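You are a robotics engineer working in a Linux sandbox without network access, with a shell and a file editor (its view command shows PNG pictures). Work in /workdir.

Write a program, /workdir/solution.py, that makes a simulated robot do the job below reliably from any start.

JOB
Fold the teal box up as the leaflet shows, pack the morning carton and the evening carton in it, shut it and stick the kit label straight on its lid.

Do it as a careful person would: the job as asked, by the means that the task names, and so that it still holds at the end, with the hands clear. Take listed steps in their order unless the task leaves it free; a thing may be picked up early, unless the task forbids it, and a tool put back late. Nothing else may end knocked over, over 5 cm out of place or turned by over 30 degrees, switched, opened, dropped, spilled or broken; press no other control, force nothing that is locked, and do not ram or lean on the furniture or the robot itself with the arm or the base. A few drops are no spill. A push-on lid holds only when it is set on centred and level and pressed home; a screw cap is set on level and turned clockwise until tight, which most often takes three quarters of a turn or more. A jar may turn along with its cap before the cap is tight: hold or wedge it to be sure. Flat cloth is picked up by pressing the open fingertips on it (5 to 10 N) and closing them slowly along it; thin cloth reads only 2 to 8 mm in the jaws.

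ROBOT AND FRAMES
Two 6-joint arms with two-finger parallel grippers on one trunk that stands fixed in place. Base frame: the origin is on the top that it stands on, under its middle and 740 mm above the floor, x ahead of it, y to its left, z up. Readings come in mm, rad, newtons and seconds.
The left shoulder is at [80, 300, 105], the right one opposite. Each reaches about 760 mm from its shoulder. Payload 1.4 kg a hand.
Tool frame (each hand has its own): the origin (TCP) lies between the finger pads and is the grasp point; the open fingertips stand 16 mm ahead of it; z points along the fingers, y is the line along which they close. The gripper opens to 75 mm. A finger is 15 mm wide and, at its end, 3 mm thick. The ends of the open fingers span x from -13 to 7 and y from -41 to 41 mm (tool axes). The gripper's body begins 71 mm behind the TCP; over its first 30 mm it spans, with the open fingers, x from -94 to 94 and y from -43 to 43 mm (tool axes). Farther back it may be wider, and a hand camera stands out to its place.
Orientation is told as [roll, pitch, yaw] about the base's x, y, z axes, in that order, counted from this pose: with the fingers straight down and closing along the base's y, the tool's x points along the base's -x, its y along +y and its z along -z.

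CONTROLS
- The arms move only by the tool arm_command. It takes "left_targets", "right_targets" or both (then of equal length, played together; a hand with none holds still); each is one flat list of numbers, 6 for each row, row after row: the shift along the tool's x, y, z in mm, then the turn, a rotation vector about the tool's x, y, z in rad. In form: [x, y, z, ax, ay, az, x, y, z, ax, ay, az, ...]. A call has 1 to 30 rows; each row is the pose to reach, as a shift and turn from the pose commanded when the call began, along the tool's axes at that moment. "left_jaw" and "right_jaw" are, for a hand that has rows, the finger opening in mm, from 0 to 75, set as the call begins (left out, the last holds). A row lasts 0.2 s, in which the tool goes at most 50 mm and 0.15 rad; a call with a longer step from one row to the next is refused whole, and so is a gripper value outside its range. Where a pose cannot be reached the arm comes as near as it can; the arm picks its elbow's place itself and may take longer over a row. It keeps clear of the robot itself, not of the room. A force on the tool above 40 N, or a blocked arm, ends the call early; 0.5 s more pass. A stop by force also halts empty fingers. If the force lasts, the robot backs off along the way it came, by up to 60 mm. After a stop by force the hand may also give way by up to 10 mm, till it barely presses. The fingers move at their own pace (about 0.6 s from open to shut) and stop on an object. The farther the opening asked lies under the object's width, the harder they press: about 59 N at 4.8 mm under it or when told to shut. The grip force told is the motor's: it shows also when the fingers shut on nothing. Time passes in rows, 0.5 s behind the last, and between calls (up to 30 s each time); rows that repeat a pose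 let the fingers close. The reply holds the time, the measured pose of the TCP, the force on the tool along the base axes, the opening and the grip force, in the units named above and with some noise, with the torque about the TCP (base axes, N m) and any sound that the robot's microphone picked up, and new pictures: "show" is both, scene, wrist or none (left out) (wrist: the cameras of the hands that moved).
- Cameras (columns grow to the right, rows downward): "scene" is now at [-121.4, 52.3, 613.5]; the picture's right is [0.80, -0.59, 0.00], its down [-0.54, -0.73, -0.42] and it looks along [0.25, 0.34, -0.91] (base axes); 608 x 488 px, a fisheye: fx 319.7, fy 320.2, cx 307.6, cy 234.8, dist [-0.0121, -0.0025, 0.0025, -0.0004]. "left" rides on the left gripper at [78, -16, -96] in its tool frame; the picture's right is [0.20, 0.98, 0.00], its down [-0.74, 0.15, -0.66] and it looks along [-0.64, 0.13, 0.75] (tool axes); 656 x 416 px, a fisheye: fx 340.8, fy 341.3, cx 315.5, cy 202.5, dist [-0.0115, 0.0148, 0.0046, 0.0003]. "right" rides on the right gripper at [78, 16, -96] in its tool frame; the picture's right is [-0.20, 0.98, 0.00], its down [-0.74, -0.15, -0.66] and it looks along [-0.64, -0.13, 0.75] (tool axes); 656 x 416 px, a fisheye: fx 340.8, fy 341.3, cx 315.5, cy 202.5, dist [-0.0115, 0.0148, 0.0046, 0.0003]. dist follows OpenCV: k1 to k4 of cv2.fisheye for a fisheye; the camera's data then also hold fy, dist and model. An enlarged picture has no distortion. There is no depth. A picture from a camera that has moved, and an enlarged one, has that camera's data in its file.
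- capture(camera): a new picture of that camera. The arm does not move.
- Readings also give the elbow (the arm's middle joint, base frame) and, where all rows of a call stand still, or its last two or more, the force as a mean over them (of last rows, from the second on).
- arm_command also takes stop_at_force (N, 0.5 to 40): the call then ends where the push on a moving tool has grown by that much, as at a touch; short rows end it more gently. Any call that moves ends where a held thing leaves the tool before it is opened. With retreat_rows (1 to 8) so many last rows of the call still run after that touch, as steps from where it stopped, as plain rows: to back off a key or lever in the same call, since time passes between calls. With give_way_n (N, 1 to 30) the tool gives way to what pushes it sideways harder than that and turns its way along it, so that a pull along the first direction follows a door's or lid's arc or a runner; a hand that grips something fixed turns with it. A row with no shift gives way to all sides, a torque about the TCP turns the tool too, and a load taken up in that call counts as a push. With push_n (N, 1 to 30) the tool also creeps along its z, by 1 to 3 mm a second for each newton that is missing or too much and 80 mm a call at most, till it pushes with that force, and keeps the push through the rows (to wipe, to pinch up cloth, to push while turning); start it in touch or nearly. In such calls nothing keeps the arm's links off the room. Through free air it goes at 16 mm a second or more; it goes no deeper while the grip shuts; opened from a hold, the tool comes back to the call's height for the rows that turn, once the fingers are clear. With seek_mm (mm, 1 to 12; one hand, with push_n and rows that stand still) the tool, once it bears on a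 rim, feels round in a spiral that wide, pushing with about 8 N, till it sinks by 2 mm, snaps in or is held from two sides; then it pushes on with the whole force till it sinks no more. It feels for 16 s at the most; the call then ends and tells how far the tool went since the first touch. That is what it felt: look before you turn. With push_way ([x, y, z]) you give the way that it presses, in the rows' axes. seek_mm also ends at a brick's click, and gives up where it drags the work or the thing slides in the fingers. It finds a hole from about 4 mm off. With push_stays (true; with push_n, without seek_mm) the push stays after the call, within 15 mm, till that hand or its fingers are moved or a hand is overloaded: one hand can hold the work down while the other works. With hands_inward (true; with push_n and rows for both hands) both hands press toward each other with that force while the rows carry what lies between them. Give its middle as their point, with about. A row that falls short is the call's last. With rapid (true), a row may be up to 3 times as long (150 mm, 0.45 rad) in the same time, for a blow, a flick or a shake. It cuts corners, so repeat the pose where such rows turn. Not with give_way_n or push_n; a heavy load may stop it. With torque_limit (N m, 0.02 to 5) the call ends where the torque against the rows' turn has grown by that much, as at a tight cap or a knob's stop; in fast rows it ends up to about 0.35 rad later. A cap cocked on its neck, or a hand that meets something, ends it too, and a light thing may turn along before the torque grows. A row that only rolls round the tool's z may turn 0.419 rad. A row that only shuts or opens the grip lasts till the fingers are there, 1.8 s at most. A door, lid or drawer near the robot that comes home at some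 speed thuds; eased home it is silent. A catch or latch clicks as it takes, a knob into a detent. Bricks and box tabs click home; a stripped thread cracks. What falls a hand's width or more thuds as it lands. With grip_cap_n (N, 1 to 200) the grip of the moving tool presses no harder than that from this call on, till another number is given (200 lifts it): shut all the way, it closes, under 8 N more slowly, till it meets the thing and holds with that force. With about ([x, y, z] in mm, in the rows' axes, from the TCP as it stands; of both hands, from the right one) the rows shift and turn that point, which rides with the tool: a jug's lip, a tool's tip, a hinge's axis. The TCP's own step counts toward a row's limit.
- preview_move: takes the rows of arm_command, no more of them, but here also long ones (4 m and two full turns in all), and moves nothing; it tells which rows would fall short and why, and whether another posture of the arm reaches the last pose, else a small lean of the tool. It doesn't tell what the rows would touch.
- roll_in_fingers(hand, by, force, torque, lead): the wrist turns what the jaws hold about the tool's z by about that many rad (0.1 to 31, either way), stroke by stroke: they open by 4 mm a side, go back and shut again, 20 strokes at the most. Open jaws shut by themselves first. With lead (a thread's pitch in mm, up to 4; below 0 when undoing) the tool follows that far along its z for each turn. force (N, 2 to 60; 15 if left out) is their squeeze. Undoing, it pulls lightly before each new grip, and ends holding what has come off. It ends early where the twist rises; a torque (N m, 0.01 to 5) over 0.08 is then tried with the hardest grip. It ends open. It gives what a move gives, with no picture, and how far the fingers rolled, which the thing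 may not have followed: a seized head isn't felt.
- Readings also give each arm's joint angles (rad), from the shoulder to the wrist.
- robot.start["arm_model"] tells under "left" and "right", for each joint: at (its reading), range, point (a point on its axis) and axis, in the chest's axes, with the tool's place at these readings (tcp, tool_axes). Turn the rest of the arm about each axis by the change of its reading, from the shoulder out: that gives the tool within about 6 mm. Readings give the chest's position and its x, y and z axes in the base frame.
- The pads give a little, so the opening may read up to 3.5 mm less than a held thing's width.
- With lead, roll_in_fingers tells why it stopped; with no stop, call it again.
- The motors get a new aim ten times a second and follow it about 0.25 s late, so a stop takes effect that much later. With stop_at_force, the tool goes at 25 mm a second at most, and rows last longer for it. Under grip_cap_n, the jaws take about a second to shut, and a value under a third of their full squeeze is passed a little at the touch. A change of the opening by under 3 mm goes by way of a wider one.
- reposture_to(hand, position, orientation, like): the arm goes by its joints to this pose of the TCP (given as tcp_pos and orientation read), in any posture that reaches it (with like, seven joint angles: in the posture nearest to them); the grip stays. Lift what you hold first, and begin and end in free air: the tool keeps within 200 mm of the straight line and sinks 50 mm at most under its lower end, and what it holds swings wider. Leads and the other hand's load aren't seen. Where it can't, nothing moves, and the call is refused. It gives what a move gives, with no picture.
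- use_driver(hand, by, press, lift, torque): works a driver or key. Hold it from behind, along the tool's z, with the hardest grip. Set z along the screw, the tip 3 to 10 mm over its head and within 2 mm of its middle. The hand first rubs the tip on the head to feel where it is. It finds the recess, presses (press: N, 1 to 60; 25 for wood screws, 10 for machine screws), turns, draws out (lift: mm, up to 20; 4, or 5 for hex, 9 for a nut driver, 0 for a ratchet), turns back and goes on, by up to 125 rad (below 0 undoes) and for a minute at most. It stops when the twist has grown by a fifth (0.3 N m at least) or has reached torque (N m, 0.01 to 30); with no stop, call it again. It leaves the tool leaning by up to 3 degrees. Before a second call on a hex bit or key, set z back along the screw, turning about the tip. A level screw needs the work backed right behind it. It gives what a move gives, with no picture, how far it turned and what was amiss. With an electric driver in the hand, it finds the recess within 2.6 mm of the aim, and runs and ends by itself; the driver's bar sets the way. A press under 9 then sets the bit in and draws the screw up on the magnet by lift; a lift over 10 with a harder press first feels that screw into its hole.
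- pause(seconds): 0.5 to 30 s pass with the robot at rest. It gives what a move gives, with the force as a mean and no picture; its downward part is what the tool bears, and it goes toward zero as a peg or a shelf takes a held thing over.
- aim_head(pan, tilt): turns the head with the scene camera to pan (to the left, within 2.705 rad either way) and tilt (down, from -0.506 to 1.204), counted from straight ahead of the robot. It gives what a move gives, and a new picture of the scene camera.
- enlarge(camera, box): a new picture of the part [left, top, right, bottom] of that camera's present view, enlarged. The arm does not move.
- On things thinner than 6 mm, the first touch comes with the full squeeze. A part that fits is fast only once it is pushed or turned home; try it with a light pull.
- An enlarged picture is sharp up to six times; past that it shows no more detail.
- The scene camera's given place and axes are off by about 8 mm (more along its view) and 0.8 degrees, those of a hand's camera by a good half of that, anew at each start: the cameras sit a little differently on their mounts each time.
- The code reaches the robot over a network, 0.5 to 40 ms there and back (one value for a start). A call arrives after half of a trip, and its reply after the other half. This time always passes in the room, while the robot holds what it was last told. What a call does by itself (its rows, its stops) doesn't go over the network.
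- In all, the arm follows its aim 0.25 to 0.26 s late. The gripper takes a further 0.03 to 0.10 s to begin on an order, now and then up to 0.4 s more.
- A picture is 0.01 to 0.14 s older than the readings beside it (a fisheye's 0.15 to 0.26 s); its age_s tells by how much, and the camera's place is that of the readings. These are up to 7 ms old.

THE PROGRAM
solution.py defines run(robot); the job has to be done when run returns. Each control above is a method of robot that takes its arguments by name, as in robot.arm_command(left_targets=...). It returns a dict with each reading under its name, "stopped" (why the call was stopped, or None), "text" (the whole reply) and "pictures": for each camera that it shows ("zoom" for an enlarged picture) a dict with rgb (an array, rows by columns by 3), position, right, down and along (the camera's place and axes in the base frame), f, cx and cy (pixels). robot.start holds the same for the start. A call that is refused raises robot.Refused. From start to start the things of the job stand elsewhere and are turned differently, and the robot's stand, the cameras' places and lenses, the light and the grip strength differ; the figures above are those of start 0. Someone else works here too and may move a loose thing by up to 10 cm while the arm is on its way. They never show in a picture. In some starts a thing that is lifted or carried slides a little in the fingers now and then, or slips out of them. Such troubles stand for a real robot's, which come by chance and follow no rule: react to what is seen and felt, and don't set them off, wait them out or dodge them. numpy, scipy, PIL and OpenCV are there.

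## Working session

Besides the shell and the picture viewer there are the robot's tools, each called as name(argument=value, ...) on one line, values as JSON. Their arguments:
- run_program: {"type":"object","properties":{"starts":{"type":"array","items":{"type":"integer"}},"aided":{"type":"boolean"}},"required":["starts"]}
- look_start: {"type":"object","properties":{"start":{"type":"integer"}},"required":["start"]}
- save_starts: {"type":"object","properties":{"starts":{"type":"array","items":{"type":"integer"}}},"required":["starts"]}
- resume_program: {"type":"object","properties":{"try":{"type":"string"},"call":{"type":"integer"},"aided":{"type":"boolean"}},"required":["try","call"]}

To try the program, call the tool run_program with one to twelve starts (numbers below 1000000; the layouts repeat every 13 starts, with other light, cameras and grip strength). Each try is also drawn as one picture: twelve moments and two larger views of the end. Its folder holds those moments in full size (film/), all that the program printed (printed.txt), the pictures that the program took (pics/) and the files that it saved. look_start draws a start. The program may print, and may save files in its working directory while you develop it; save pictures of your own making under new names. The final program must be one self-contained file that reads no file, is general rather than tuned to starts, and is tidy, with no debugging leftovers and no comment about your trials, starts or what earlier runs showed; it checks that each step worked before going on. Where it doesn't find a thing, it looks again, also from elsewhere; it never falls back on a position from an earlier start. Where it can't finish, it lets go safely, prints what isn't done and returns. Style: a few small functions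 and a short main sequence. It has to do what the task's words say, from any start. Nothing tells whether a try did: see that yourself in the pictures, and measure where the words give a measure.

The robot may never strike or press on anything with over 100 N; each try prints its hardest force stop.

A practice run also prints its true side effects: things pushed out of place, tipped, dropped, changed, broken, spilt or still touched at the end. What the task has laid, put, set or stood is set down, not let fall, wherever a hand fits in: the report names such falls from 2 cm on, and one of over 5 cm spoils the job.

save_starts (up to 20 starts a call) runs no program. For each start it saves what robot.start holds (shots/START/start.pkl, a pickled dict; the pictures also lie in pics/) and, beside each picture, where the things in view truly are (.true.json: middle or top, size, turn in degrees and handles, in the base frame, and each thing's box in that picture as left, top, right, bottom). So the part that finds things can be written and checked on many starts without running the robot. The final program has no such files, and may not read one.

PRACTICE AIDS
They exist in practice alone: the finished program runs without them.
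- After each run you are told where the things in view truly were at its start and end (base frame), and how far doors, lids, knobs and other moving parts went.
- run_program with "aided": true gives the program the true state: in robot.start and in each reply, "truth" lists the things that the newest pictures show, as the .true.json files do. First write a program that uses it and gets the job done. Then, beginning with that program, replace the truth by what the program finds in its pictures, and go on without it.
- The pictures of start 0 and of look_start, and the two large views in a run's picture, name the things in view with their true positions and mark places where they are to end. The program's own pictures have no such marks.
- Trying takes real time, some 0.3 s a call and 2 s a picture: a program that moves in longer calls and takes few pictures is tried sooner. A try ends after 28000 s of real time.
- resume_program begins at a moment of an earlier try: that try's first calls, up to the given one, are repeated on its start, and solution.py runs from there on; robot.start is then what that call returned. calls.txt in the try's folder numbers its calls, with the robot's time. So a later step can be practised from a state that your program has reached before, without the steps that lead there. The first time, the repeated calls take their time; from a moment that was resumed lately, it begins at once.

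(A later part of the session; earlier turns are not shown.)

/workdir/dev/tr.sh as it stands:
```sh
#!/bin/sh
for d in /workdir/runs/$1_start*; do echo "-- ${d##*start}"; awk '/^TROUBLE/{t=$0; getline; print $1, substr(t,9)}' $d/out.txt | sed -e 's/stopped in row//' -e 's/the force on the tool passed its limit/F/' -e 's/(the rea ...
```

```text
truly, at the start (base frame, mm): teal box middle [240.0, -308.0, 2.0], turned 83.0 degrees; morning carton middle [29.0, -480.0, 9.0], turned -102.0 degrees; teal box inside top [236.0, -308.0, 3.0], turned 83.0 degrees; evening carton middle [181.0, -645.0, 9.0], turned 31.0 degrees; kit label middle [186.0, 142.0, 75.0], turned 117.0 degrees; teal box front wall middle [321.0, -318.0, 2.0], turned to -0.0 degrees (shut 90.0, open 0.0); teal box right front ear middle [332.0, -211.0, 2.0], turned to -0.0 degrees (shut 90.0, open 0.0); teal box left front ear middle [307.0, -424.0, 2.0], turned to -0.0 degrees (shut 90.0, open 0.0); teal box right outer wall middle [255.0, -191.0, 2.0], turned to -0.0 degrees (shut 90.0, open 0.0); teal box right wall top middle [259.0, -158.0, 2.0], turned to -0.0 degrees (shut 90.0, open 0.0); teal box right inner wall middle [262.0, -127.0, 2.0], turned to -0.0 degrees (shut 90.0, open 0.0); teal box left outer wall middle [226.0, -425.0, 2.0], turned to -0.0 degrees (shut 90.0, open 0.0); teal box back wall middle [160.0, -298.0, 2.0], turned to -0.0 degrees (shut 90.0, open 0.0); teal box left wall top middle [222.0, -458.0, 2.0], turned to -0.0 degrees (shut 90.0, open 0.0); teal box right back ear middle [174.0, -192.0, 2.0], turned to 0.0 degrees (shut 90.0, open 0.0); teal box left inner wall middle [218.0, -490.0, 2.0], turned to -0.0 degrees (shut 90.0, open 0.0)
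truly, at the end (base frame, mm): teal box middle [254.0, -73.0, 2.0], turned -91.0 degrees; morning carton middle [255.0, -74.0, 12.0], turned 90.0 degrees; teal box inside top [258.0, -73.0, 3.0], turned -91.0 degrees; evening carton middle [256.0, -73.0, 29.0], turned -89.0 degrees; kit label middle [336.0, -404.0, 175.0], turned -16.0 degrees; teal box right wall top middle [253.0, -158.0, 60.0], turned to 93.4 degrees (shut 90.0, open 0.0); teal box right back ear middle [284.0, -158.0, 32.0], turned to 89.4 degrees (shut 90.0, open 0.0); teal box right outer wall middle [253.0, -161.0, 31.0], turned to 89.5 degrees (shut 90.0, open 0.0); teal box right inner wall middle [253.0, -154.0, 31.0], turned to 85.9 degrees (shut 90.0, open 0.0); teal box right front ear middle [221.0, -158.0, 32.0], turned to 89.4 degrees (shut 90.0, open 0.0); teal box lid middle [276.0, -73.0, 96.0], turned to 49.7 degrees (shut 90.0, open 0.0); teal box tuck flap middle [215.0, -72.0, 130.0], turned to 49.3 degrees (shut 90.0, open 0.0); teal box back wall middle [308.0, -74.0, 31.0], turned to 84.7 degrees (shut 90.0, open 0.0); label feeder middle [150.0, 123.0, 38.0], turned 118.0 degrees; teal box front wall middle [200.0, -72.0, 31.0], turned to 84.7 degrees (shut 90.0, open 0.0); teal box left lid wing middle [261.0, 1.0, 81.0], turned to 97.5 degrees (shut 90.0, open 0.0)
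truly, parts that move: teal box front wall turns from 90 (shut) to 0 (open) degrees: -0 at the start, -0 to 100 on the way, 84.7 at the end; teal box right front ear turns from 90 (shut) to 0 (open) degrees: -0 at the start, -0 to 153.5 on the way, 89.4 at the end; teal box left front ear turns from 90 (shut) to 0 (open) degrees: -0 at the start, -0 to 143.4 on the way, 89.4 at the end; teal box right outer wall turns from 90 (shut) to 0 (open) degrees: -0 at the start, -2.2 to 90.4 on the way, 89.5 at the end; teal box right wall top turns from 90 (shut) to 0 (open) degrees: -0 at the start, -1.5 to 95.5 on the way, 93.4 at the end; teal box right inner wall turns from 90 (shut) to 0 (open) degrees: -0 at the start, -1.5 to 96.4 on the way, 85.9 at the end; teal box left outer wall turns from 90 (shut) to 0 (open) degrees: -0 at the start, -0 to 90.4 on the way, 89.5 at the end; teal box back wall turns from 90 (shut) to 0 (open) degrees: -0 at the start, -0.1 to 89.2 on the way, 84.7 at the end
Stopped: not to be seen: label. Not done: sticking the label on.

start 55: the program ran to its end; ended at 1047 s after 435 calls; force stops 0; side effects: none; picture: runs/078_start55/film.png
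truly, at the start (base frame, mm): teal box middle [187.0, 137.0, 2.0], turned 58.0 degrees; morning carton middle [224.0, -156.0, 9.0], turned -128.0 degrees; teal box inside top [184.0, 139.0, 3.0], turned 58.0 degrees; evening carton middle [43.0, -148.0, 9.0], turned 5.0 degrees; kit label middle [146.0, 476.0, 75.0], turned 88.0 degrees; teal box right inner wall middle [284.0, 292.0, 2.0], turned to -0.0 degrees (shut 90.0, open 0.0); teal box right wall top middle [267.0, 265.0, 2.0], turned to -0.0 degrees (shut 90.0, open 0.0); teal box right front ear middle [312.0, 186.0, 2.0], turned to -0.0 degrees (shut 90.0, open 0.0); teal box right outer wall middle [250.0, 237.0, 2.0], turned to -0.0 degrees (shut 90.0, open 0.0); teal box right back ear middle [177.0, 270.0, 2.0], turned to 0.0 degrees (shut 90.0, open 0.0); teal box front wall middle [255.0, 94.0, 2.0], turned to 0.0 degrees (shut 90.0, open 0.0); teal box right lid wing middle [103.0, 306.0, 2.0], turned to 0.0 degrees (shut 90.0, open 0.0); teal box back wall middle [118.0, 180.0, 2.0], turned to -0.0 degrees (shut 90.0, open 0.0); label feeder middle [106.0, 478.0, 38.0], turned 88.0 degrees; teal box left front ear middle [197.0, 4.0, 2.0], turned to -0.0 degrees (shut 90.0, open 0.0); teal box lid middle [51.0, 222.0, 2.0], turned to -0.0 degrees (shut 90.0, open 0.0)
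truly, at the end (base frame, mm): teal box middle [255.0, 41.0, 2.0], turned -104.0 degrees; morning carton middle [259.0, 41.0, 12.0], turned -103.0 degrees; teal box inside top [259.0, 40.0, 3.0], turned -104.0 degrees; evening carton middle [43.0, -148.0, 9.0], turned 5.0 degrees; kit label middle [146.0, 476.0, 75.0], turned 88.0 degrees; teal box left lid wing middle [340.0, 121.0, 110.0], turned to 0.9 degrees (shut 90.0, open 0.0); label feeder middle [106.0, 478.0, 38.0], turned 88.0 degrees; teal box left wall top middle [275.0, 124.0, 61.0], turned to 85.9 degrees (shut 90.0, open 0.0); teal box left outer wall middle [276.0, 127.0, 31.0], turned to 89.5 degrees (shut 90.0, open 0.0); teal box left front ear middle [244.0, 131.0, 32.0], turned to 89.4 degrees (shut 90.0, open 0.0); teal box left inner wall middle [274.0, 120.0, 32.0], turned to 93.4 degrees (shut 90.0, open 0.0); teal box left back ear middle [307.0, 116.0, 32.0], turned to 89.4 degrees (shut 90.0, open 0.0); teal box right lid wing middle [294.0, -70.0, 110.0], turned to 1.0 degrees (shut 90.0, open 0.0); teal box tuck flap middle [326.0, 23.0, 185.0], turned to -0.1 degrees (shut 90.0, open 0.0); teal box lid middle [318.0, 26.0, 110.0], turned to -0.0 degrees (shut 90.0, open 0.0); teal box right wall top middle [235.0, -42.0, 61.0], turned to 80.4 degrees (shut 90.0, open 0.0)
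truly, parts that move: teal box right inner wall turns from 90 (shut) to 0 (open) degrees: -0 at the start, -1.7 to 100.2 on the way, 98.8 at the end; teal box right wall top turns from 90 (shut) to 0 (open) degrees: -0 at the start, -1.7 to 99.5 on the way, 80.4 at the end; teal box right front ear turns from 90 (shut) to 0 (open) degrees: -0 at the start, -0 to 147.9 on the way, 89.4 at the end; teal box right outer wall turns from 90 (shut) to 0 (open) degrees: -0 at the start, -0.6 to 90.4 on the way, 89.5 at the end; teal box right back ear turns from 90 (shut) to 0 (open) degrees: 0 at the start, -1.4 to 149.1 on the way, 89.4 at the end; teal box front wall turns from 90 (shut) to 0 (open) degrees: 0 at the start, -0.1 to 100.5 on the way, 83 at the end; teal box right lid wing turns from 90 (shut) to 0 (open) degrees: 0 at the start, 0 to 5.2 on the way, 1 at the end; teal box back wall turns from 90 (shut) to 0 (open) degrees: -0 at the start, -0.2 to 94.6 on the way, 83.3 at the end
Stopped: a pose was out of reach. Not done: packing the cartons, shutting the box, sticking the label on.

start 56: the program ran to its end; ended at 998 s after 414 calls; force stops 0; side effects: none; picture: runs/078_start56/film.png
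truly, at the start (base frame, mm): teal box middle [133.0, -89.0, 2.0], turned -75.0 degrees; morning carton middle [34.0, 162.0, 9.0], turned -162.0 degrees; teal box inside top [137.0, -88.0, 3.0], turned -75.0 degrees; evening carton middle [225.0, 220.0, 9.0], turned -73.0 degrees; kit label middle [243.0, -424.0, 75.0], turned -94.0 degrees; label feeder middle [283.0, -427.0, 38.0], turned -94.0 degrees; teal box right lid wing middle [314.0, -143.0, 2.0], turned to 0.0 degrees (shut 90.0, open 0.0); teal box right back ear middle [238.0, -173.0, 2.0], turned to 0.0 degrees (shut 90.0, open 0.0); teal box right inner wall middle [180.0, -266.0, 2.0], turned to -0.0 degrees (shut 90.0, open 0.0); teal box right wall top middle [172.0, -235.0, 2.0], turned to -0.0 degrees (shut 90.0, open 0.0); teal box right outer wall middle [163.0, -203.0, 2.0], turned to -0.0 degrees (shut 90.0, open 0.0); teal box tuck flap middle [362.0, -29.0, 2.0], turned to -0.0 degrees (shut 90.0, open 0.0); teal box lid middle [288.0, -48.0, 2.0], turned to -0.0 degrees (shut 90.0, open 0.0); teal box left lid wing middle [264.0, 47.0, 2.0], turned to 0.0 degrees (shut 90.0, open 0.0); box leaflet middle [503.0, -2.0, 133.0], turned -87.0 degrees; teal box back wall middle [212.0, -68.0, 2.0], turned to -0.0 degrees (shut 90.0, open 0.0)
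truly, at the end (base frame, mm): teal box middle [282.0, -21.0, 2.0], turned -70.0 degrees; morning carton middle [34.0, 162.0, 9.0], turned -162.0 degrees; teal box inside top [286.0, -20.0, 3.0], turned -70.0 degrees; evening carton middle [229.0, 220.0, 9.0], turned -67.0 degrees; kit label middle [243.0, -424.0, 75.0], turned -94.0 degrees; label feeder middle [283.0, -427.0, 38.0], turned -94.0 degrees; teal box right lid wing middle [376.0, -91.0, 110.0], turned to 0.9 degrees (shut 90.0, open 0.0); teal box left lid wing middle [308.0, 93.0, 110.0], turned to 1.0 degrees (shut 90.0, open 0.0); teal box right wall top middle [312.0, -101.0, 61.0], turned to 87.2 degrees (shut 90.0, open 0.0); teal box right inner wall middle [311.0, -98.0, 32.0], turned to 92.1 degrees (shut 90.0, open 0.0); teal box left wall top middle [252.0, 58.0, 61.0], turned to 80.7 degrees (shut 90.0, open 0.0); teal box left outer wall middle [251.0, 61.0, 31.0], turned to 89.5 degrees (shut 90.0, open 0.0); teal box tuck flap middle [350.0, 4.0, 185.0], turned to 0.1 degrees (shut 90.0, open 0.0); teal box lid middle [342.0, 1.0, 110.0], turned to -0.1 degrees (shut 90.0, open 0.0); teal box front wall middle [231.0, -41.0, 31.0], turned to 83.1 degrees (shut 90.0, open 0.0); teal box back wall middle [334.0, -2.0, 31.0], turned to 83.4 degrees (shut 90.0, open 0.0)
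truly, parts that move: teal box right lid wing turns from 90 (shut) to 0 (open) degrees: 0 at the start, 0 to 8.7 on the way, 0.9 at the end; teal box right back ear turns from 90 (shut) to 0 (open) degrees: 0 at the start, -3.3 to 153.2 on the way, 89.4 at the end; teal box right inner wall turns from 90 (shut) to 0 (open) degrees: -0 at the start, -0.1 to 98.6 on the way, 92.1 at the end; teal box right wall top turns from 90 (shut) to 0 (open) degrees: -0 at the start, -0 to 87.5 on the way, 87.2 at the end; teal box right outer wall turns from 90 (shut) to 0 (open) degrees: -0 at the start, -0 to 90.7 on the way, 89.5 at the end; teal box tuck flap turns from 90 (shut) to 0 (open) degrees: -0 at the start, -0 to 0.1 on the way, 0.1 at the end; teal box lid turns from 90 (shut) to 0 (open) degrees: -0 at the start, -0.1 to 11.8 on the way, -0.1 at the end; teal box left lid wing turns from 90 (shut) to 0 (open) degrees: 0 at the start, 0 to 3.7 on the way, 1 at the end
Stopped: a pose was out of reach. Not done: packing the cartons, shutting the box, sticking the label on.

start 57: the program ran to its end; ended at 1330 s after 556 calls; force stops 0; side effects: none; picture: runs/078_start57/film.png
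truly, at the start (base frame, mm): teal box middle [173.0, 134.0, 2.0], turned 104.0 degrees; morning carton middle [195.0, -190.0, 9.0], turned 50.0 degrees; teal box inside top [169.0, 133.0, 3.0], turned 104.0 degrees; evening carton middle [31.0, -116.0, 9.0], turned -81.0 degrees; kit label middle [139.0, 497.0, 75.0], turned 99.0 degrees; teal box right front ear middle [223.0, 257.0, 2.0], turned to -0.0 degrees (shut 90.0, open 0.0); teal box front wall middle [251.0, 154.0, 2.0], turned to 0.0 degrees (shut 90.0, open 0.0); teal box right outer wall middle [144.0, 248.0, 2.0], turned to -0.0 degrees (shut 90.0, open 0.0); teal box right wall top middle [136.0, 280.0, 2.0], turned to -0.0 degrees (shut 90.0, open 0.0); teal box right inner wall middle [128.0, 311.0, 2.0], turned to -0.0 degrees (shut 90.0, open 0.0); teal box left front ear middle [276.0, 49.0, 2.0], turned to -0.0 degrees (shut 90.0, open 0.0); teal box left inner wall middle [217.0, -43.0, 2.0], turned to -0.0 degrees (shut 90.0, open 0.0); teal box right back ear middle [69.0, 219.0, 2.0], turned to 0.0 degrees (shut 90.0, open 0.0); teal box left outer wall middle [201.0, 19.0, 2.0], turned to -0.0 degrees (shut 90.0, open 0.0); teal box left wall top middle [209.0, -12.0, 2.0], turned to -0.0 degrees (shut 90.0, open 0.0); label feeder middle [99.0, 490.0, 38.0], turned 99.0 degrees
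truly, at the end (base frame, mm): teal box middle [255.0, -123.0, 2.0], turned -97.0 degrees; morning carton middle [258.0, -134.0, 12.0], turned 89.0 degrees; teal box inside top [259.0, -123.0, 3.0], turned -97.0 degrees; kit label middle [139.0, 497.0, 75.0], turned 99.0 degrees; teal box right wall top middle [244.0, -207.0, 61.0], turned to 88.4 degrees (shut 90.0, open 0.0); teal box right lid wing middle [244.0, -197.0, 72.0], turned to 96.6 degrees (shut 90.0, open 0.0); teal box right back ear middle [273.0, -211.0, 30.0], turned to 89.4 degrees (shut 90.0, open 0.0); teal box right outer wall middle [244.0, -211.0, 31.0], turned to 89.5 degrees (shut 90.0, open 0.0); teal box right inner wall middle [245.0, -204.0, 32.0], turned to 90.9 degrees (shut 90.0, open 0.0); teal box right front ear middle [212.0, -203.0, 32.0], turned to 89.4 degrees (shut 90.0, open 0.0); teal box lid middle [266.0, -124.0, 90.0], turned to 54.7 degrees (shut 90.0, open 0.0); label feeder middle [99.0, 490.0, 38.0], turned 99.0 degrees; teal box tuck flap middle [200.0, -116.0, 122.0], turned to 27.6 degrees (shut 90.0, open 0.0); teal box back wall middle [306.0, -130.0, 31.0], turned to 89.9 degrees (shut 90.0, open 0.0); teal box front wall middle [201.0, -116.0, 31.0], turned to 83.5 degrees (shut 90.0, open 0.0); teal box left lid wing middle [263.0, -50.0, 72.0], turned to 99.3 degrees (shut 90.0, open 0.0)
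truly, parts that move: teal box right front ear turns from 90 (shut) to 0 (open) degrees: -0 at the start, -0 to 146.3 on the way, 89.4 at the end; teal box front wall turns from 90 (shut) to 0 (open) degrees: 0 at the start, -0.2 to 100 on the way, 83.5 at the end; teal box right outer wall turns from 90 (shut) to 0 (open) degrees: -0 at the start, -0.1 to 90.4 on the way, 89.5 at the end; teal box right wall top turns from 90 (shut) to 0 (open) degrees: -0 at the start, -0.2 to 99.2 on the way, 88.4 at the end; teal box right inner wall turns from 90 (shut) to 0 (open) degrees: -0 at the start, -0.1 to 98.2 on the way, 90.9 at the end; teal box left front ear turns from 90 (shut) to 0 (open) degrees: -0 at the start, -0 to 156 on the way, 89.4 at the end; teal box left inner wall turns from 90 (shut) to 0 (open) degrees: -0 at the start, -2.1 to 94.6 on the way, 90.9 at the end; teal box right back ear turns from 90 (shut) to 0 (open) degrees: 0 at the start, -1.7 to 150.1 on the way, 89.4 at the end
Stopped: a pose was out of reach. Not done: sticking the label on.

start 58: the program ran to its end; ended at 1414 s after 594 calls; force stops 0; side effects: none; picture: runs/078_start58/film.png
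truly, at the start (base frame, mm): teal box middle [149.0, -120.0, 2.0], turned -121.0 degrees; morning carton middle [236.0, 274.0, 9.0], turned 45.0 degrees; teal box inside top [152.0, -122.0, 3.0], turned -121.0 degrees; evening carton middle [127.0, 210.0, 9.0], turned 85.0 degrees; kit label middle [195.0, -466.0, 75.0], turned -121.0 degrees; teal box tuck flap middle [351.0, -242.0, 2.0], turned to -0.0 degrees (shut 90.0, open 0.0); teal box lid middle [286.0, -203.0, 2.0], turned to -0.0 degrees (shut 90.0, open 0.0); teal box right lid wing middle [236.0, -287.0, 2.0], turned to 0.0 degrees (shut 90.0, open 0.0); teal box left lid wing middle [337.0, -119.0, 2.0], turned to 0.0 degrees (shut 90.0, open 0.0); box leaflet middle [506.0, -97.0, 133.0], turned -88.0 degrees; teal box back wall middle [219.0, -162.0, 2.0], turned to -0.0 degrees (shut 90.0, open 0.0); label feeder middle [229.0, -486.0, 38.0], turned -121.0 degrees; teal box right back ear middle [162.0, -253.0, 2.0], turned to 0.0 degrees (shut 90.0, open 0.0); teal box left back ear middle [273.0, -69.0, 2.0], turned to 0.0 degrees (shut 90.0, open 0.0); teal box left inner wall middle [244.0, 37.0, 2.0], turned to -0.0 degrees (shut 90.0, open 0.0); teal box right outer wall middle [88.0, -221.0, 2.0], turned to -0.0 degrees (shut 90.0, open 0.0)
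truly, at the end (base frame, mm): teal box middle [277.0, 89.0, 2.0], turned -110.0 degrees; morning carton middle [283.0, 83.0, 12.0], turned -112.0 degrees; teal box inside top [281.0, 87.0, 3.0], turned -110.0 degrees; evening carton middle [289.0, 100.0, 29.0], turned 70.0 degrees; kit label middle [281.0, 67.0, 91.0], turned -107.0 degrees; label feeder middle [229.0, -486.0, 38.0], turned -121.0 degrees; teal box left wall top middle [306.0, 169.0, 61.0], turned to 88.7 degrees (shut 90.0, open 0.0); teal box left lid wing middle [299.0, 160.0, 71.0], turned to 97.1 degrees (shut 90.0, open 0.0); teal box left outer wall middle [307.0, 172.0, 31.0], turned to 89.5 degrees (shut 90.0, open 0.0); teal box left inner wall middle [305.0, 165.0, 32.0], turned to 90.6 degrees (shut 90.0, open 0.0); teal box tuck flap middle [222.0, 108.0, 121.0], turned to 22.1 degrees (shut 90.0, open 0.0); teal box lid middle [285.0, 86.0, 88.0], turned to 55.1 degrees (shut 90.0, open 0.0); teal box front wall middle [226.0, 107.0, 31.0], turned to 83.5 degrees (shut 90.0, open 0.0); teal box back wall middle [325.0, 71.0, 31.0], turned to 91.3 degrees (shut 90.0, open 0.0); box leaflet middle [506.0, -97.0, 133.0], turned -88.0 degrees; teal box right lid wing middle [248.0, 19.0, 70.0], turned to 95.1 degrees (shut 90.0, open 0.0)
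truly, parts that move: teal box tuck flap turns from 90 (shut) to 0 (open) degrees: -0 at the start, -0.3 to 97.9 on the way, 22.1 at the end; teal box lid turns from 90 (shut) to 0 (open) degrees: -0 at the start, -3.1 to 89.1 on the way, 55.1 at the end; teal box right lid wing turns from 90 (shut) to 0 (open) degrees: 0 at the start, 0 to 164.4 on the way, 95.1 at the end; teal box left lid wing turns from 90 (shut) to 0 (open) degrees: 0 at the start, 0 to 167.7 on the way, 97.1 at the end; teal box back wall turns from 90 (shut) to 0 (open) degrees: -0 at the start, -0 to 94.4 on the way, 91.3 at the end; teal box right back ear turns from 90 (shut) to 0 (open) degrees: 0 at the start, -8.4 to 152.1 on the way, 89.4 at the end; teal box left back ear turns from 90 (shut) to 0 (open) degrees: 0 at the start, -1.3 to 152.1 on the way, 89.4 at the end; teal box left inner wall turns from 90 (shut) to 0 (open) degrees: -0 at the start, -0 to 109.9 on the way, 90.6 at the end

start 59: the program ran to its end; ended at 1641 s after 674 calls; force stops 0; side effects: none; picture: runs/078_start59/film.png
truly, at the start (base frame, mm): teal box middle [190.0, 196.0, 2.0], turned 79.0 degrees; morning carton middle [204.0, -224.0, 9.0], turned -160.0 degrees; teal box inside top [186.0, 197.0, 3.0], turned 79.0 degrees; evening carton middle [51.0, -125.0, 9.0], turned -166.0 degrees; kit label middle [224.0, 475.0, 75.0], turned 93.0 degrees; teal box right front ear middle [288.0, 287.0, 2.0], turned to -0.0 degrees (shut 90.0, open 0.0); teal box front wall middle [269.0, 181.0, 2.0], turned to -0.0 degrees (shut 90.0, open 0.0); teal box right wall top middle [218.0, 345.0, 2.0], turned to -0.0 degrees (shut 90.0, open 0.0); teal box right outer wall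 middle [212.0, 312.0, 2.0], turned to 0.0 degrees (shut 90.0, open 0.0); teal box right inner wall middle [224.0, 376.0, 2.0], turned to -0.0 degrees (shut 90.0, open 0.0); teal box right back ear middle [132.0, 317.0, 2.0], turned to 0.0 degrees (shut 90.0, open 0.0); teal box left front ear middle [248.0, 76.0, 2.0], turned to -0.0 degrees (shut 90.0, open 0.0); label feeder middle [184.0, 472.0, 38.0], turned 93.0 degrees; teal box back wall middle [110.0, 212.0, 2.0], turned to 0.0 degrees (shut 90.0, open 0.0); teal box left outer wall middle [168.0, 81.0, 2.0], turned to -0.0 degrees (shut 90.0, open 0.0); teal box left wall top middle [162.0, 48.0, 2.0], turned to -0.0 degrees (shut 90.0, open 0.0)
truly, at the end (base frame, mm): teal box middle [172.0, -105.0, 2.0], turned -94.0 degrees; kit label middle [171.0, -119.0, 98.0], turned -82.0 degrees; label feeder middle [184.0, 472.0, 38.0], turned 93.0 degrees; teal box right wall top middle [166.0, -190.0, 60.0], turned to 91.3 degrees (shut 90.0, open 0.0); teal box right lid wing middle [163.0, -180.0, 71.0], turned to 94.0 degrees (shut 90.0, open 0.0); teal box right outer wall middle [166.0, -193.0, 31.0], turned to 89.5 degrees (shut 90.0, open 0.0); teal box right inner wall middle [166.0, -186.0, 32.0], turned to 88.0 degrees (shut 90.0, open 0.0); teal box right front ear middle [134.0, -187.0, 32.0], turned to 89.4 degrees (shut 90.0, open 0.0); teal box lid middle [181.0, -105.0, 89.0], turned to 54.2 degrees (shut 90.0, open 0.0); teal box back wall middle [223.0, -108.0, 31.0], turned to 91.3 degrees (shut 90.0, open 0.0); teal box tuck flap middle [115.0, -101.0, 121.0], turned to 26.3 degrees (shut 90.0, open 0.0); teal box front wall middle [118.0, -101.0, 31.0], turned to 83.9 degrees (shut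 90.0, open 0.0); teal box left wall top middle [178.0, -20.0, 60.0], turned to 92.0 degrees (shut 90.0, open 0.0)
truly, parts that move: teal box right front ear turns from 90 (shut) to 0 (open) degrees: -0 at the start, -0 to 148.5 on the way, 89.4 at the end; teal box front wall turns from 90 (shut) to 0 (open) degrees: -0 at the start, -0.1 to 100.7 on the way, 83.9 at the end; teal box right wall top turns from 90 (shut) to 0 (open) degrees: -0 at the start, -0.4 to 99.2 on the way, 91.3 at the end; teal box right outer wall turns from 90 (shut) to 0 (open) degrees: 0 at the start, -0.1 to 90.4 on the way, 89.5 at the end; teal box right inner wall turns from 90 (shut) to 0 (open) degrees: -0 at the start, -0.3 to 97.3 on the way, 88 at the end; teal box right back ear turns from 90 (shut) to 0 (open) degrees: 0 at the start, -1.8 to 149.1 on the way, 89.5 at the end; teal box left front ear turns from 90 (shut) to 0 (open) degrees: -0 at the start, -0 to 157.4 on the way, 89.4 at the end; teal box back wall turns from 90 (shut) to 0 (open) degrees: 0 at the start, -0.1 to 92.5 on the way, 91.3 at the end
Stopped: the label sticks askew. Not done: sticking the label on.

start 60: the program ran to its end; ended at 897 s after 385 calls; force stops 1, the hardest at 40 N; side effects: tk box on the floor; picture: runs/078_start60/film.png
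truly, at the start (base frame, mm): teal box middle [219.0, -226.0, 2.0], turned 103.0 degrees; morning carton middle [17.0, -433.0, 9.0], turned -9.0 degrees; teal box inside top [215.0, -227.0, 3.0], turned 103.0 degrees; evening carton middle [87.0, -522.0, 9.0], turned 150.0 degrees; kit label middle [242.0, 86.0, 75.0], turned 81.0 degrees; teal box left front ear middle [320.0, -312.0, 2.0], turned to -0.0 degrees (shut 90.0, open 0.0); teal box front wall middle [297.0, -208.0, 2.0], turned to 0.0 degrees (shut 90.0, open 0.0); teal box left outer wall middle [245.0, -341.0, 2.0], turned to -0.0 degrees (shut 90.0, open 0.0); teal box left wall top middle [253.0, -373.0, 2.0], turned to -0.0 degrees (shut 90.0, open 0.0); teal box left inner wall middle [260.0, -404.0, 2.0], turned to -0.0 degrees (shut 90.0, open 0.0); teal box right front ear middle [272.0, -103.0, 2.0], turned to -0.0 degrees (shut 90.0, open 0.0); teal box back wall middle [140.0, -244.0, 2.0], turned to -0.0 degrees (shut 90.0, open 0.0); label feeder middle [202.0, 92.0, 38.0], turned 81.0 degrees; teal box right outer wall middle [192.0, -111.0, 2.0], turned to -0.0 degrees (shut 90.0, open 0.0); teal box right wall top middle [185.0, -79.0, 2.0], turned to -0.0 degrees (shut 90.0, open 0.0); teal box left lid wing middle [84.0, -358.0, 2.0], turned to 0.0 degrees (shut 90.0, open 0.0)
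truly, at the end (base frame, mm): teal box middle [282.0, -281.0, -689.0], turned -98.0 degrees; morning carton middle [17.0, -433.0, 9.0], turned -9.0 degrees; evening carton middle [87.0, -522.0, 9.0], turned 150.0 degrees; kit label middle [242.0, 86.0, 75.0], turned 81.0 degrees; label feeder middle [202.0, 92.0, 38.0], turned 81.0 degrees
truly, parts that move: teal box left front ear turns from 90 (shut) to 0 (open) degrees: -0 at the start, -0.1 to 143.9 on the way, 83.5 at the end; teal box front wall turns from 90 (shut) to 0 (open) degrees: 0 at the start, -0.1 to 99 on the way, 57.1 at the end; teal box left outer wall turns from 90 (shut) to 0 (open) degrees: -0 at the start, -2.4 to 0.8 on the way, 0.2 at the end; teal box left wall top turns from 90 (shut) to 0 (open) degrees: -0 at the start, -1.5 to -0 on the way, -0.1 at the end; teal box left inner wall turns from 90 (shut) to 0 (open) degrees: -0 at the start, -1.5 to 0.1 on the way, -0 at the end; teal box right front ear turns from 90 (shut) to 0 (open) degrees: -0 at the start, -0 to 151.1 on the way, 87.9 at the end; teal box back wall turns from 90 (shut) to 0 (open) degrees: -0 at the start, -0.1 to 84.2 on the way, 69.1 at the end; teal box right outer wall turns from 90 (shut) to 0 (open) degrees: -0 at the start, -0.1 to 1.7 on the way, 0.2 at the end

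start 61: the program ran to its end; ended at 1403 s after 552 calls; force stops 2, the hardest at 40 N; side effects: none; picture: runs/078_start61/film.png
truly, at the start (base frame, mm): teal box middle [137.0, -119.0, 2.0], turned 70.0 degrees; morning carton middle [111.0, -463.0, 9.0], turned -177.0 degrees; teal box inside top [133.0, -118.0, 3.0], turned 70.0 degrees; evening carton middle [230.0, -484.0, 9.0], turned 8.0 degrees; kit label middle [239.0, 150.0, 75.0], turned 51.0 degrees; label feeder middle [207.0, 176.0, 38.0], turned 51.0 degrees; teal box left front ear middle [175.0, -247.0, 2.0], turned to -0.0 degrees (shut 90.0, open 0.0); teal box front wall middle [213.0, -146.0, 2.0], turned to 0.0 degrees (shut 90.0, open 0.0); teal box right front ear middle [248.0, -45.0, 2.0], turned to -0.0 degrees (shut 90.0, open 0.0); teal box left outer wall middle [97.0, -230.0, 2.0], turned to -0.0 degrees (shut 90.0, open 0.0); teal box right inner wall middle [199.0, 53.0, 2.0], turned to -0.0 degrees (shut 90.0, open 0.0); teal box left wall top middle [86.0, -261.0, 2.0], turned to -0.0 degrees (shut 90.0, open 0.0); teal box left inner wall middle [75.0, -291.0, 2.0], turned to -0.0 degrees (shut 90.0, open 0.0); teal box right wall top middle [188.0, 23.0, 2.0], turned to -0.0 degrees (shut 90.0, open 0.0); teal box right outer wall middle [177.0, -8.0, 2.0], turned to -0.0 degrees (shut 90.0, open 0.0); teal box left back ear middle [26.0, -193.0, 2.0], turned to 0.0 degrees (shut 90.0, open 0.0)
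truly, at the end (base frame, mm): teal box middle [245.0, -58.0, 2.0], turned -80.0 degrees; morning carton middle [111.0, -463.0, 9.0], turned -177.0 degrees; teal box inside top [249.0, -57.0, 3.0], turned -80.0 degrees; evening carton middle [230.0, -484.0, 9.0], turned 8.0 degrees; kit label middle [213.0, 106.0, 75.0], turned -7.0 degrees; teal box right lid wing middle [313.0, -146.0, 111.0], turned to 0.7 degrees (shut 90.0, open 0.0); teal box right wall top middle [260.0, -142.0, 61.0], turned to 89.8 degrees (shut 90.0, open 0.0); label feeder middle [206.0, 174.0, 38.0], turned 50.0 degrees; teal box right outer wall middle [261.0, -145.0, 31.0], turned to 89.5 degrees (shut 90.0, open 0.0); teal box right back ear middle [289.0, -137.0, 30.0], turned to 89.4 degrees (shut 90.0, open 0.0); teal box right inner wall middle [260.0, -138.0, 32.0], turned to 89.5 degrees (shut 90.0, open 0.0); teal box tuck flap middle [297.0, -49.0, 186.0], turned to -0.6 degrees (shut 90.0, open 0.0); teal box lid middle [296.0, -49.0, 111.0], turned to -0.1 degrees (shut 90.0, open 0.0); teal box left lid wing middle [280.0, 48.0, 111.0], turned to -1.4 degrees (shut 90.0, open 0.0); teal box back wall middle [296.0, -49.0, 31.0], turned to 89.9 degrees (shut 90.0, open 0.0); teal box front wall middle [195.0, -67.0, 31.0], turned to 91.1 degrees (shut 90.0, open 0.0)
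truly, parts that move: teal box left front ear turns from 90 (shut) to 0 (open) degrees: -0 at the start, -0 to 143.5 on the way, 89.5 at the end; teal box front wall turns from 90 (shut) to 0 (open) degrees: 0 at the start, -0.1 to 99.3 on the way, 91.1 at the end; teal box right front ear turns from 90 (shut) to 0 (open) degrees: -0 at the start, -0 to 154.4 on the way, 89.4 at the end; teal box left outer wall turns from 90 (shut) to 0 (open) degrees: -0 at the start, -0.1 to 90.4 on the way, 89.5 at the end; teal box right inner wall turns from 90 (shut) to 0 (open) degrees: -0 at the start, -1.6 to 95.4 on the way, 89.5 at the end; teal box left wall top turns from 90 (shut) to 0 (open) degrees: -0 at the start, -0.1 to 99.4 on the way, 88.3 at the end; teal box left inner wall turns from 90 (shut) to 0 (open) degrees: -0 at the start, -0 to 95.7 on the way, 91 at the end; teal box right wall top turns from 90 (shut) to 0 (open) degrees: -0 at the start, -1.5 to 91.5 on the way, 89.8 at the end
Stopped: the hand's camera does not find the morning. Not done: packing the cartons, shutting the box, sticking the label on.

start 62: the program ran to its end; ended at 1318 s after 560 calls; force stops 0; side effects: none; picture: runs/078_start62/film.png
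truly, at the start (base frame, mm): teal box middle [262.0, -20.0, 2.0], turned 93.0 degrees; morning carton middle [205.0, -449.0, 9.0], turned 78.0 degrees; teal box inside top [258.0, -20.0, 3.0], turned 93.0 degrees; evening carton middle [261.0, -321.0, 9.0], turned 141.0 degrees; kit label middle [266.0, 375.0, 75.0], turned 127.0 degrees; label feeder middle [234.0, 351.0, 38.0], turned 127.0 degrees; teal box left inner wall middle [273.0, -202.0, 2.0], turned to -0.0 degrees (shut 90.0, open 0.0); teal box left wall top middle [271.0, -170.0, 2.0], turned to -0.0 degrees (shut 90.0, open 0.0); teal box left front ear middle [348.0, -122.0, 2.0], turned to -0.0 degrees (shut 90.0, open 0.0); teal box right inner wall middle [251.0, 163.0, 2.0], turned to -0.0 degrees (shut 90.0, open 0.0); teal box left outer wall middle [269.0, -138.0, 2.0], turned to -0.0 degrees (shut 90.0, open 0.0); teal box right front ear middle [335.0, 92.0, 2.0], turned to -0.0 degrees (shut 90.0, open 0.0); teal box right wall top middle [253.0, 131.0, 2.0], turned to -0.0 degrees (shut 90.0, open 0.0); teal box right outer wall middle [255.0, 98.0, 2.0], turned to -0.0 degrees (shut 90.0, open 0.0); teal box left back ear middle [189.0, -132.0, 2.0], turned to 0.0 degrees (shut 90.0, open 0.0); teal box front wall middle [342.0, -15.0, 2.0], turned to 0.0 degrees (shut 90.0, open 0.0)
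truly, at the end (base frame, mm): teal box middle [408.0, -86.0, -655.0], turned -78.0 degrees; morning carton middle [433.0, -53.0, -714.0], turned -115.0 degrees; evening carton middle [481.0, -85.0, -728.0], turned -80.0 degrees; kit label middle [266.0, 375.0, 75.0], turned 127.0 degrees; label feeder middle [234.0, 351.0, 38.0], turned 127.0 degrees
truly, parts that move: teal box left inner wall turns from 90 (shut) to 0 (open) degrees: -0 at the start, -3.1 to 95.6 on the way, 92.3 at the end; teal box left wall top turns from 90 (shut) to 0 (open) degrees: -0 at the start, -4.2 to 88.5 on the way, 86.1 at the end; teal box left front ear turns from 90 (shut) to 0 (open) degrees: -0 at the start, -0 to 155.2 on the way, 89.4 at the end; teal box right inner wall turns from 90 (shut) to 0 (open) degrees: -0 at the start, -0.7 to 99.6 on the way, 95.3 at the end; teal box left outer wall turns from 90 (shut) to 0 (open) degrees: -0 at the start, -3.1 to 90.4 on the way, 89.5 at the end; teal box right front ear turns from 90 (shut) to 0 (open) degrees: -0 at the start, -0 to 147.9 on the way, 89.4 at the end; teal box right wall top turns from 90 (shut) to 0 (open) degrees: -0 at the start, -1 to 98.7 on the way, 84 at the end; teal box right outer wall turns from 90 (shut) to 0 (open) degrees: -0 at the start, -0 to 90.4 on the way, 89.5 at the end
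Stopped: the box does not look as it should. Not done: shutting the box, sticking the label on.
```

```bash
cd /workdir/dev; sh tr.sh 078; for s in 51 58; do echo "-- $s"; sed -n '/>> shut_lid/,$p' ../runs/078_start$s/out.txt | grep -v "^===" | sed -e 's/[lr][IT][0-9]* //g' -e 's/box\[[^ ]* //' | cut -c1-170 | head -46; done
```

```text
-- 51
[135] a pose was out of reach [lay_out, push_blank, travel]
[338] the front and the back wall do not stand upright [close_first_side, prop_walls]
[391] the front and the back wall do not stand upright [close_first_side, prop_walls]
[721] the label is lost [find_label]
-- 52
[417] the hands camera does not find the evening [pack, approach]
[536] the lid springs open []
[561] the lid springs open []
[586] the lid springs open []
[611] the lid springs open []
[636] the lid springs open []
[666] a pose was out of reach [take_label, move]
[702] the label is lost [find_label]
-- 53
[110] a pose was out of reach [lay_out, push_blank, travel]
[517] the left hand is blocked [shut_lid, move]
[562] the label is lost [lay_label, find_label]
[566] the box does not look as it should []
[610] not to be seen: label [take_label, approach, search]
[613] the box does not look as it should []
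-- 54
[589] the label is lost [lay_label, find_label]
[606] the hands camera does not find the label [take_label, approach]
[645] not to be seen: label [take_label, approach, search]
[683] not to be seen: label [take_label, approach, search]
-- 55
[417]  1 (right hand): the arm was blocked (arm near the robots body) [pack, move]
[425] a pose was out of reach [pack, approach, travel]
[429] a pose was out of reach [pack, approach, travel]
[433] a pose was out of reach [pack, approach, travel]
-- 56
[382] a pose was out of reach [pack, move]
[393] a pose was out of reach [pack, move]
[404] a pose was out of reach [pack, move]
[412] a pose was out of reach [pack, approach, travel]
-- 57
[312] the front and the back wall do not stand upright [close_first_side, prop_walls]
[542] a pose was out of reach [take_label, approach, travel]
[546] a pose was out of reach [take_label, approach, travel]
[550] a pose was out of reach [take_label, approach, travel]
[554] a pose was out of reach [take_label, approach, travel]
-- 58
[303] the front and the back wall do not stand upright [close_first_side, prop_walls]
[584] the label is lost [find_label]
-- 59
[286] the front and the back wall do not stand upright [close_first_side, prop_walls]
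[341] the front and the back wall do not stand upright [close_first_side, prop_walls]
[384] the front and the back wall do not stand upright [close_first_side, prop_walls]
[664] the label is lost [find_label]
-- 60
[174]  6 (right hand): F at 40 N  [bend_back, sweep_back, follow, move]
[249] a pose was out of reach [bend_front, move]
[364] a pose was out of reach [make_room, move_box, slide, move]
[371] the box does not look as it should []
[374] the box does not look as it should []
[377] the box does not look as it should []
[380] the box does not look as it should []
[383] the box does not look as it should []
-- 61
[106]  25 (right hand): F at 40 N  [lay_out, push_blank, move]
[320] the front and the back wall do not stand upright [close_first_side, prop_walls]
[472]  21 (right hand): F at 40 N  [pack, approach, travel]
[496] the hands camera does not find the morning [pack, approach]
[520] the hands camera does not find the morning [pack, approach]
[551] the hands camera does not find the morning [pack, approach]
-- 62
[478] the lid springs open []
[503] the lid springs open []
[528] the lid springs open []
[554] the box does not look as it should [locate]
[557] the box does not look as it should []
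[560] the box does not look as it should []
-- 51
[650] >> shut_lid left -13  
[650] better right 14 [247.9  64.4 -81.9]  
[654] located q0.86 B(240.2 135.5 -75.1) err(-0.1 -0.4 0.0) B90/89 
[658] clamped r:(85.4 -5.4 27.1) e(0.4 -0.4 1.1) F(0.3 0.4 -7.6) w8.8  B89 F84 rW97 tuck56
[659] located q0.86 B(240.3 135.6 -75.1) err(0.1 0.7 0.0) B90/89 
[660] slid [247.9  64.4 -81.9] r:(82.8 -5.5 26.4) e(-2.3 -0.4 0.4) F(0.7 0.3 -7.4) w8.8  B89 F84 rW97 tuck56
[661] located q0.87 B(246.7 67.7 -81.3) err(-0.1 0.3 -0.1) B90/89 
[665] located q0.86 B(246.4 67.6 -81.3) err(-0.1 0.1 -0.1) B90/89 
[668] rim held l:(81.8 -13.0 65.3) e(-2.6 -3.4 1.6) F(-0.9 0.2 -13.2) w0.0  B89 F84 lW96 rW97 tuck56
[671] lid [16 16 -4 75] r:(34.0 32.9 138.9) e(4.0 2.9 -2.2) F(-0.0 -2.0 0.1) w74.8  F84 lW96 lid10 rW97 tuck56
[672] lid [32 16 -8 75] r:(35.0 17.8 134.7) e(5.0 9.2 2.6) F(-1.0 -2.8 -1.4) w74.8  F84 lW96 lid19 rW97 tuck56
[673] lid [ 48  16 -12  75] r:(32.5 -3.5 120.2) e(2.5 6.0 2.8) F(-0.6 -2.4 -1.9) w74.8  F84 lW96 lid38 rW97 tuck56
[674] lid [48 33 -6 62] r:(31.8 -7.3 103.3) e(1.8 -10.3 -2.8) F(-0.2 -0.4 -2.1) w61.7  lW96 lid49 rW97 tuck65
[675] lid [48 33  3 51] r:(32.2 -16.0 98.6) e(2.2 -19.1 -7.5) F(-0.0 1.0 -2.3) w51.0  lW96 lid56 rW97 tuck69
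[676] lid [50 33 11 44] r:(33.2 -21.8 93.3) e(3.2 -25.1 -12.0) F(-0.3 2.1 -2.4) w43.8  F84 lW96 lid63 rW97 tuck73
[677] lid [63 33 20 44] r:(32.7 -26.7 78.8) e(2.7 -22.8 -15.2) F(-0.2 2.3 -2.7) w43.8  F84 lW96 lid74 rW97 tuck72
[678] lid [75 33 16 44] r:(33.4 -27.8 72.3) e(3.4 -18.2 -9.0) F(-0.5 2.1 -3.6) w44.5  F84 lW96 lid80 rW97 tuck60
[679] lid [78 35  3 60] r:(33.4 -18.0 69.2) e(3.4 -6.8 -6.2) F(-0.2 -0.0 -2.8) w59.9  F84 lW96 lid82 rW97 tuck52
[680] lid [86 36  0 60] r:(33.4 -18.1 67.8) e(3.4 -8.7 -0.8) F(-0.7 0.7 -3.7) w60.3  F84 lW96 lid83 rW97 tuck45
[681] lid [95 36  0 60] r:(32.3 -20.5 65.1) e(2.3 -11.6 5.4) F(-2.6 2.1 -11.3) w59.9  F84 lW96 lid86 rW97 tuck24
[687] located q0.91 B(241.4 64.1 -84.1) err(-0.7 -0.9 0.1) B90/90 lid90/53 
[689] grasp 58 15 left [-15. -33. -90.] 65  
[692] hand sees label 50.69 [-3. -1.  0.]  
[693] scooped l:(448.4 0.8 98.1) e(-0.5 -0.3 -0.5) F(0.2 -0.2 -0.1) w50.3  lW96 rW97
[694] closing [([168.0, 505.0, 85.0], 116.0, 0)] l:(447.7 2.6 101.2) e(0.7 0.9 0.7) F(-0.9 0.0 0.4) w40.2  lW96 rW97
[695] closing [([166.0, 504.0, 87.0], 116.0, 0)] l:(446.1 2.4 99.5) e(0.6 0.1 -0.4) F(-0.9 0.0 0.4) w30.1  lW96 rW97
[696] closing [([164.0, 504.0, 88.0], 116.0, 0)] l:(445.4 2.8 99.9) e(0.8 0.2 0.2) F(-1.2 0.4 0.5) w21.2  lW96 rW97
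[697] closing [([166.0, 504.0, 91.0], 116.0, 22)] l:(444.5 2.5 98.9) e(0.5 -0.3 -0.9) F(-1.0 0.8 0.6) w13.4  lW96 rW97
[698] closing [([167.0, 507.0, 90.0], 105.0, 18)] l:(443.1 3.7 96.2) e(0.4 0.4 -0.4) F(-0.8 0.5 0.5) w6.1  lW96 rW97
[699] closing [([166.0, 507.0, 89.0], 104.0, 23)] l:(440.8 2.2 92.6) e(-0.7 -1.6 -1.3) F(0.3 0.5 0.1) w0.0  lW96 rW97
[700] taken [([160.0, 502.0, 134.0], 104.0, 26)] l:(439.1 -4.7 144.0) e(0.4 -0.9 0.1) F(-0.7 0.6 0.4) w0.0  lW96 rW97
[701] located q0.92 B(241.4 64.1 -84.1) err(-0.6 -0.9 0.1) B90/90 
[704] located q0.80 B(236.1 61.8 -87.3) err(-1.2 1.8 0.9) B101/90 
[705] label 80.54 [  0.  -0. -10.]  
[705] held [  4.1   6.  -13.5] tilt 60  
[707] presser 18 (30, -12, 0)  
[709] pinned [([247.0, 41.0, 75.0], -86.0, 24)] l:(-15.4 -40.9 73.1) e(-5.0 1.0 9.6) F(2.4 -1.2 0.3) w0.0 r:(31.9 -2.8 69.7) e(-0.1 -2.8 6.2) F(-1.1 -0.2 -7.9) w0.0  B90 
[712] presser 18 (30, 12, 0)  
[720] located q0.75 B(229.6 60.3 -87.8) err(-0.7 0.2 -0.6) B100/91 
[721] label 40.38 None  
TROUBLE the label is lost ['find_label']
[721] then l:(318.1 116.5 207.2) e(-1.2 2.4 -1.5) F(0.1 -0.4 0.3) w0.0 r:(447.2 85.2 207.7) e(-0.4 0.7 -1.0) F(-0.2 -0.8 0.7) w0.0  B91 lW96 lid53 tuck36
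[722] located q0.85 B(229.3 60.5 -87.8) err(-0.9 -0.1 -0.6) B92/91 
[722] presser 18 (30, -12, 0)  
[728] poor fit 0.10  
[730] located q0.65 B(162.5 46.3 -87.8) err(-0.1 9.2 -0.6) B100/91 
-- 58
[521] >> shut_lid right -65  
[521] better right 13 [333.   85.1 -93.4]  
[522] slid [333.   85.1 -93.4] l:(81.4 -4.2 29.1) e(-1.8 1.6 3.1) F(0.1 2.4 -10.8) w8.5  B88 F89 lW97 tuck57
[523] located q0.85 B(328.7 81.2 -93.3) err(0.3 -1.0 0.0) B90/88 
[527] located q0.84 B(328.7 81.2 -93.2) err(0.3 -1.1 0.1) B90/88 
[530] rim held l:(80.7 -10.8 67.9) e(-3.7 -1.2 4.1) F(-0.2 0.0 -12.8) w0.0  B88 F89 lW97 rW95 tuck57
[533] lid [16 16 -4 75] r:(34.2 32.1 136.8) e(4.2 1.9 -4.4) F(-0.1 -1.8 0.7) w74.9  F86 lW97 lid9 rW95 tuck57
[534] lid [32 16 -8 75] r:(34.3 18.4 134.0) e(4.3 9.8 1.8) F(-0.7 -3.1 -0.7) w74.9  F86 lW97 lid18 rW95 tuck57
[535] lid [ 48  16 -12  75] r:(32.5 -3.6 118.6) e(2.5 5.9 1.1) F(0.1 -2.6 -0.9) w74.7  F86 lW97 lid38 rW95 tuck57
[536] lid [48 33 -6 62] r:(31.8 -4.4 107.9) e(1.8 -7.4 1.8) F(-0.9 -0.8 -3.3) w62.0  lW97 lid45 rW95 tuck66
[537] lid [48 33  3 51] r:(32.2 -12.4 99.8) e(2.2 -15.5 -6.3) F(-0.1 0.6 -2.6) w51.1  F86 lW97 lid55 rW95 tuck70
[538] lid [50 33 11 44] r:(31.8 -18.0 95.3) e(1.8 -21.4 -10.0) F(0.1 1.6 -2.3) w44.2  F86 lW97 lid61 rW95 tuck74
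[539] lid [63 33 20 44] r:(31.9 -21.7 82.3) e(1.9 -17.8 -11.7) F(-0.2 1.7 -2.7) w44.3  F86 lW97 lid72 rW95 tuck74
[540] lid [75 33 16 44] r:(33.0 -23.4 70.6) e(3.0 -13.8 -10.7) F(0.4 1.2 -2.1) w43.9  F86 lW97 lid81 rW95 tuck58
[541] lid [78 35  3 60] r:(32.4 -17.2 69.6) e(2.4 -5.9 -5.8) F(1.2 -0.3 -0.4) w60.1  F86 lW97 lid81 rW95 tuck57
[542] lid [86 36  0 60] r:(32.3 -17.1 67.7) e(2.3 -7.7 -0.9) F(0.1 0.5 -2.5) w59.9  F86 lW97 lid83 rW95 tuck49
[543] lid [95 36  0 60] r:(32.5 -15.7 66.0) e(2.5 -6.8 6.3) F(-0.8 1.2 -8.8) w59.7  F86 lW97 lid86 rW95 tuck32
[549] located q0.70 B(326.4 79.2 -94.8) err(0.2 -0.3 0.6) B89/88 lid90/52 
[551] grasp 53 16 right [ 14.  -31.2  40. ] 50  
[554] hand sees label 90.83 [ 0.  7. -1.]  
[555] scooped r:(549.2 -84.1 94.0) e(0.6 -1.1 -1.1) F(-0.2 0.9 -0.4) w50.1  B88 F86 lW97 lid52 tuck57
[556] closing [([200.0, -467.0, 88.0], -121.0, 0)] r:(550.1 -85.4 104.5) e(0.9 -0.2 -1.1) F(0.1 -0.7 0.9) w40.0  B88 F86 lW97 lid52 tuck57
[557] closing [([202.0, -468.0, 94.0], -121.0, 22)] r:(550.2 -86.2 112.1) e(0.8 -0.2 -1.2) F(0.1 -0.7 0.9) w29.8  B88 F86 lW97 lid52 tuck57
[558] closing [([202.0, -466.0, 99.0], -116.0, 27)] r:(549.2 -85.6 121.0) e(0.1 -0.7 0.0) F(-0.2 0.4 -0.1) w21.0  B88 F86 lW97 lid52 tuck57
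[559] closing [([204.0, -466.0, 104.0], -112.0, 34)] r:(549.1 -83.2 127.8) e(0.7 -1.2 -0.5) F(-0.3 1.0 -0.4) w12.9  B88 F86 lW97 lid52 tuck57
[560] closing [([205.0, -466.0, 105.0], -112.0, 35)] r:(549.6 -84.5 126.2) e(0.7 -0.4 0.5) F(-0.0 0.5 -0.3) w6.4  B88 F86 lW97 lid52 tuck57
[561] closing [([206.0, -464.0, 104.0], -109.0, 35)] r:(548.4 -86.1 122.4) e(-1.0 -0.0 -1.0) F(0.4 -0.4 0.4) w0.2  B88 F86 lW97 lid52 tuck57
[562] taken [([206.0, -472.0, 146.0], -109.0, 45)] r:(554.2 -79.5 171.8) e(1.3 -0.6 -1.6) F(0.2 -0.3 0.8) w0.2  B88 F86 lW97 lid52 tuck57
[563] located q0.77 B(326.5 79.2 -94.7) err(0.3 -0.2 0.6) B89/88 
[565] located q0.53 B(326.5 78.6 -94.8) err(0.9 -0.2 0.6) B89/88 
[566] label 60.41 [  2. -16.   2.]  
[566] held [-1.7 -1.9  1.7] tilt 60  
[568] presser 18 (30, 12, 0)  
[570] pinned [([323.0, 59.0, 75.0], -90.0, 12)] r:(29.3 -25.7 77.4) e(-5.1 4.4 13.9) F(-0.9 0.3 -2.2) w0.2 l:(-10.2 -0.4 70.6) e(-2.2 -0.4 7.1) F(-0.8 0.6 -8.0) w0.0  B88
[573] presser 17 (30, 12, -45)  
[581] poor fit 0.56  
[583] located q0.60 B(326.1 78.4 -94.7) err(1.1 -0.6 0.7) B97/90 
[584] label 40.39 None  
TROUBLE the label is lost ['find_label']
[584] then l:(304.4 -17.3 208.6) e(-0.4 2.2 -0.2) F(0.0 -0.4 0.3) w0.0 r:(460.0 42.4 211.6) e(-0.2 -0.2 2.9) F(0.1 0.6 -1.2) w0.1  B90 F83 lW97 lid55 tuck22
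[585] poor fit 0.55  
[587] located q0.60 B(326.6 78.7 -94.5) err(0.7 -0.1 0.8) B97/90 
[587] presser 18 (30, 12, 0)  
[593] located q0.61 B(285.2 89.9 -109.0) err(1.2 -0.1 0.4) B100/91 
[594] label 50.37 [-9. 13. -1.]  
END
```

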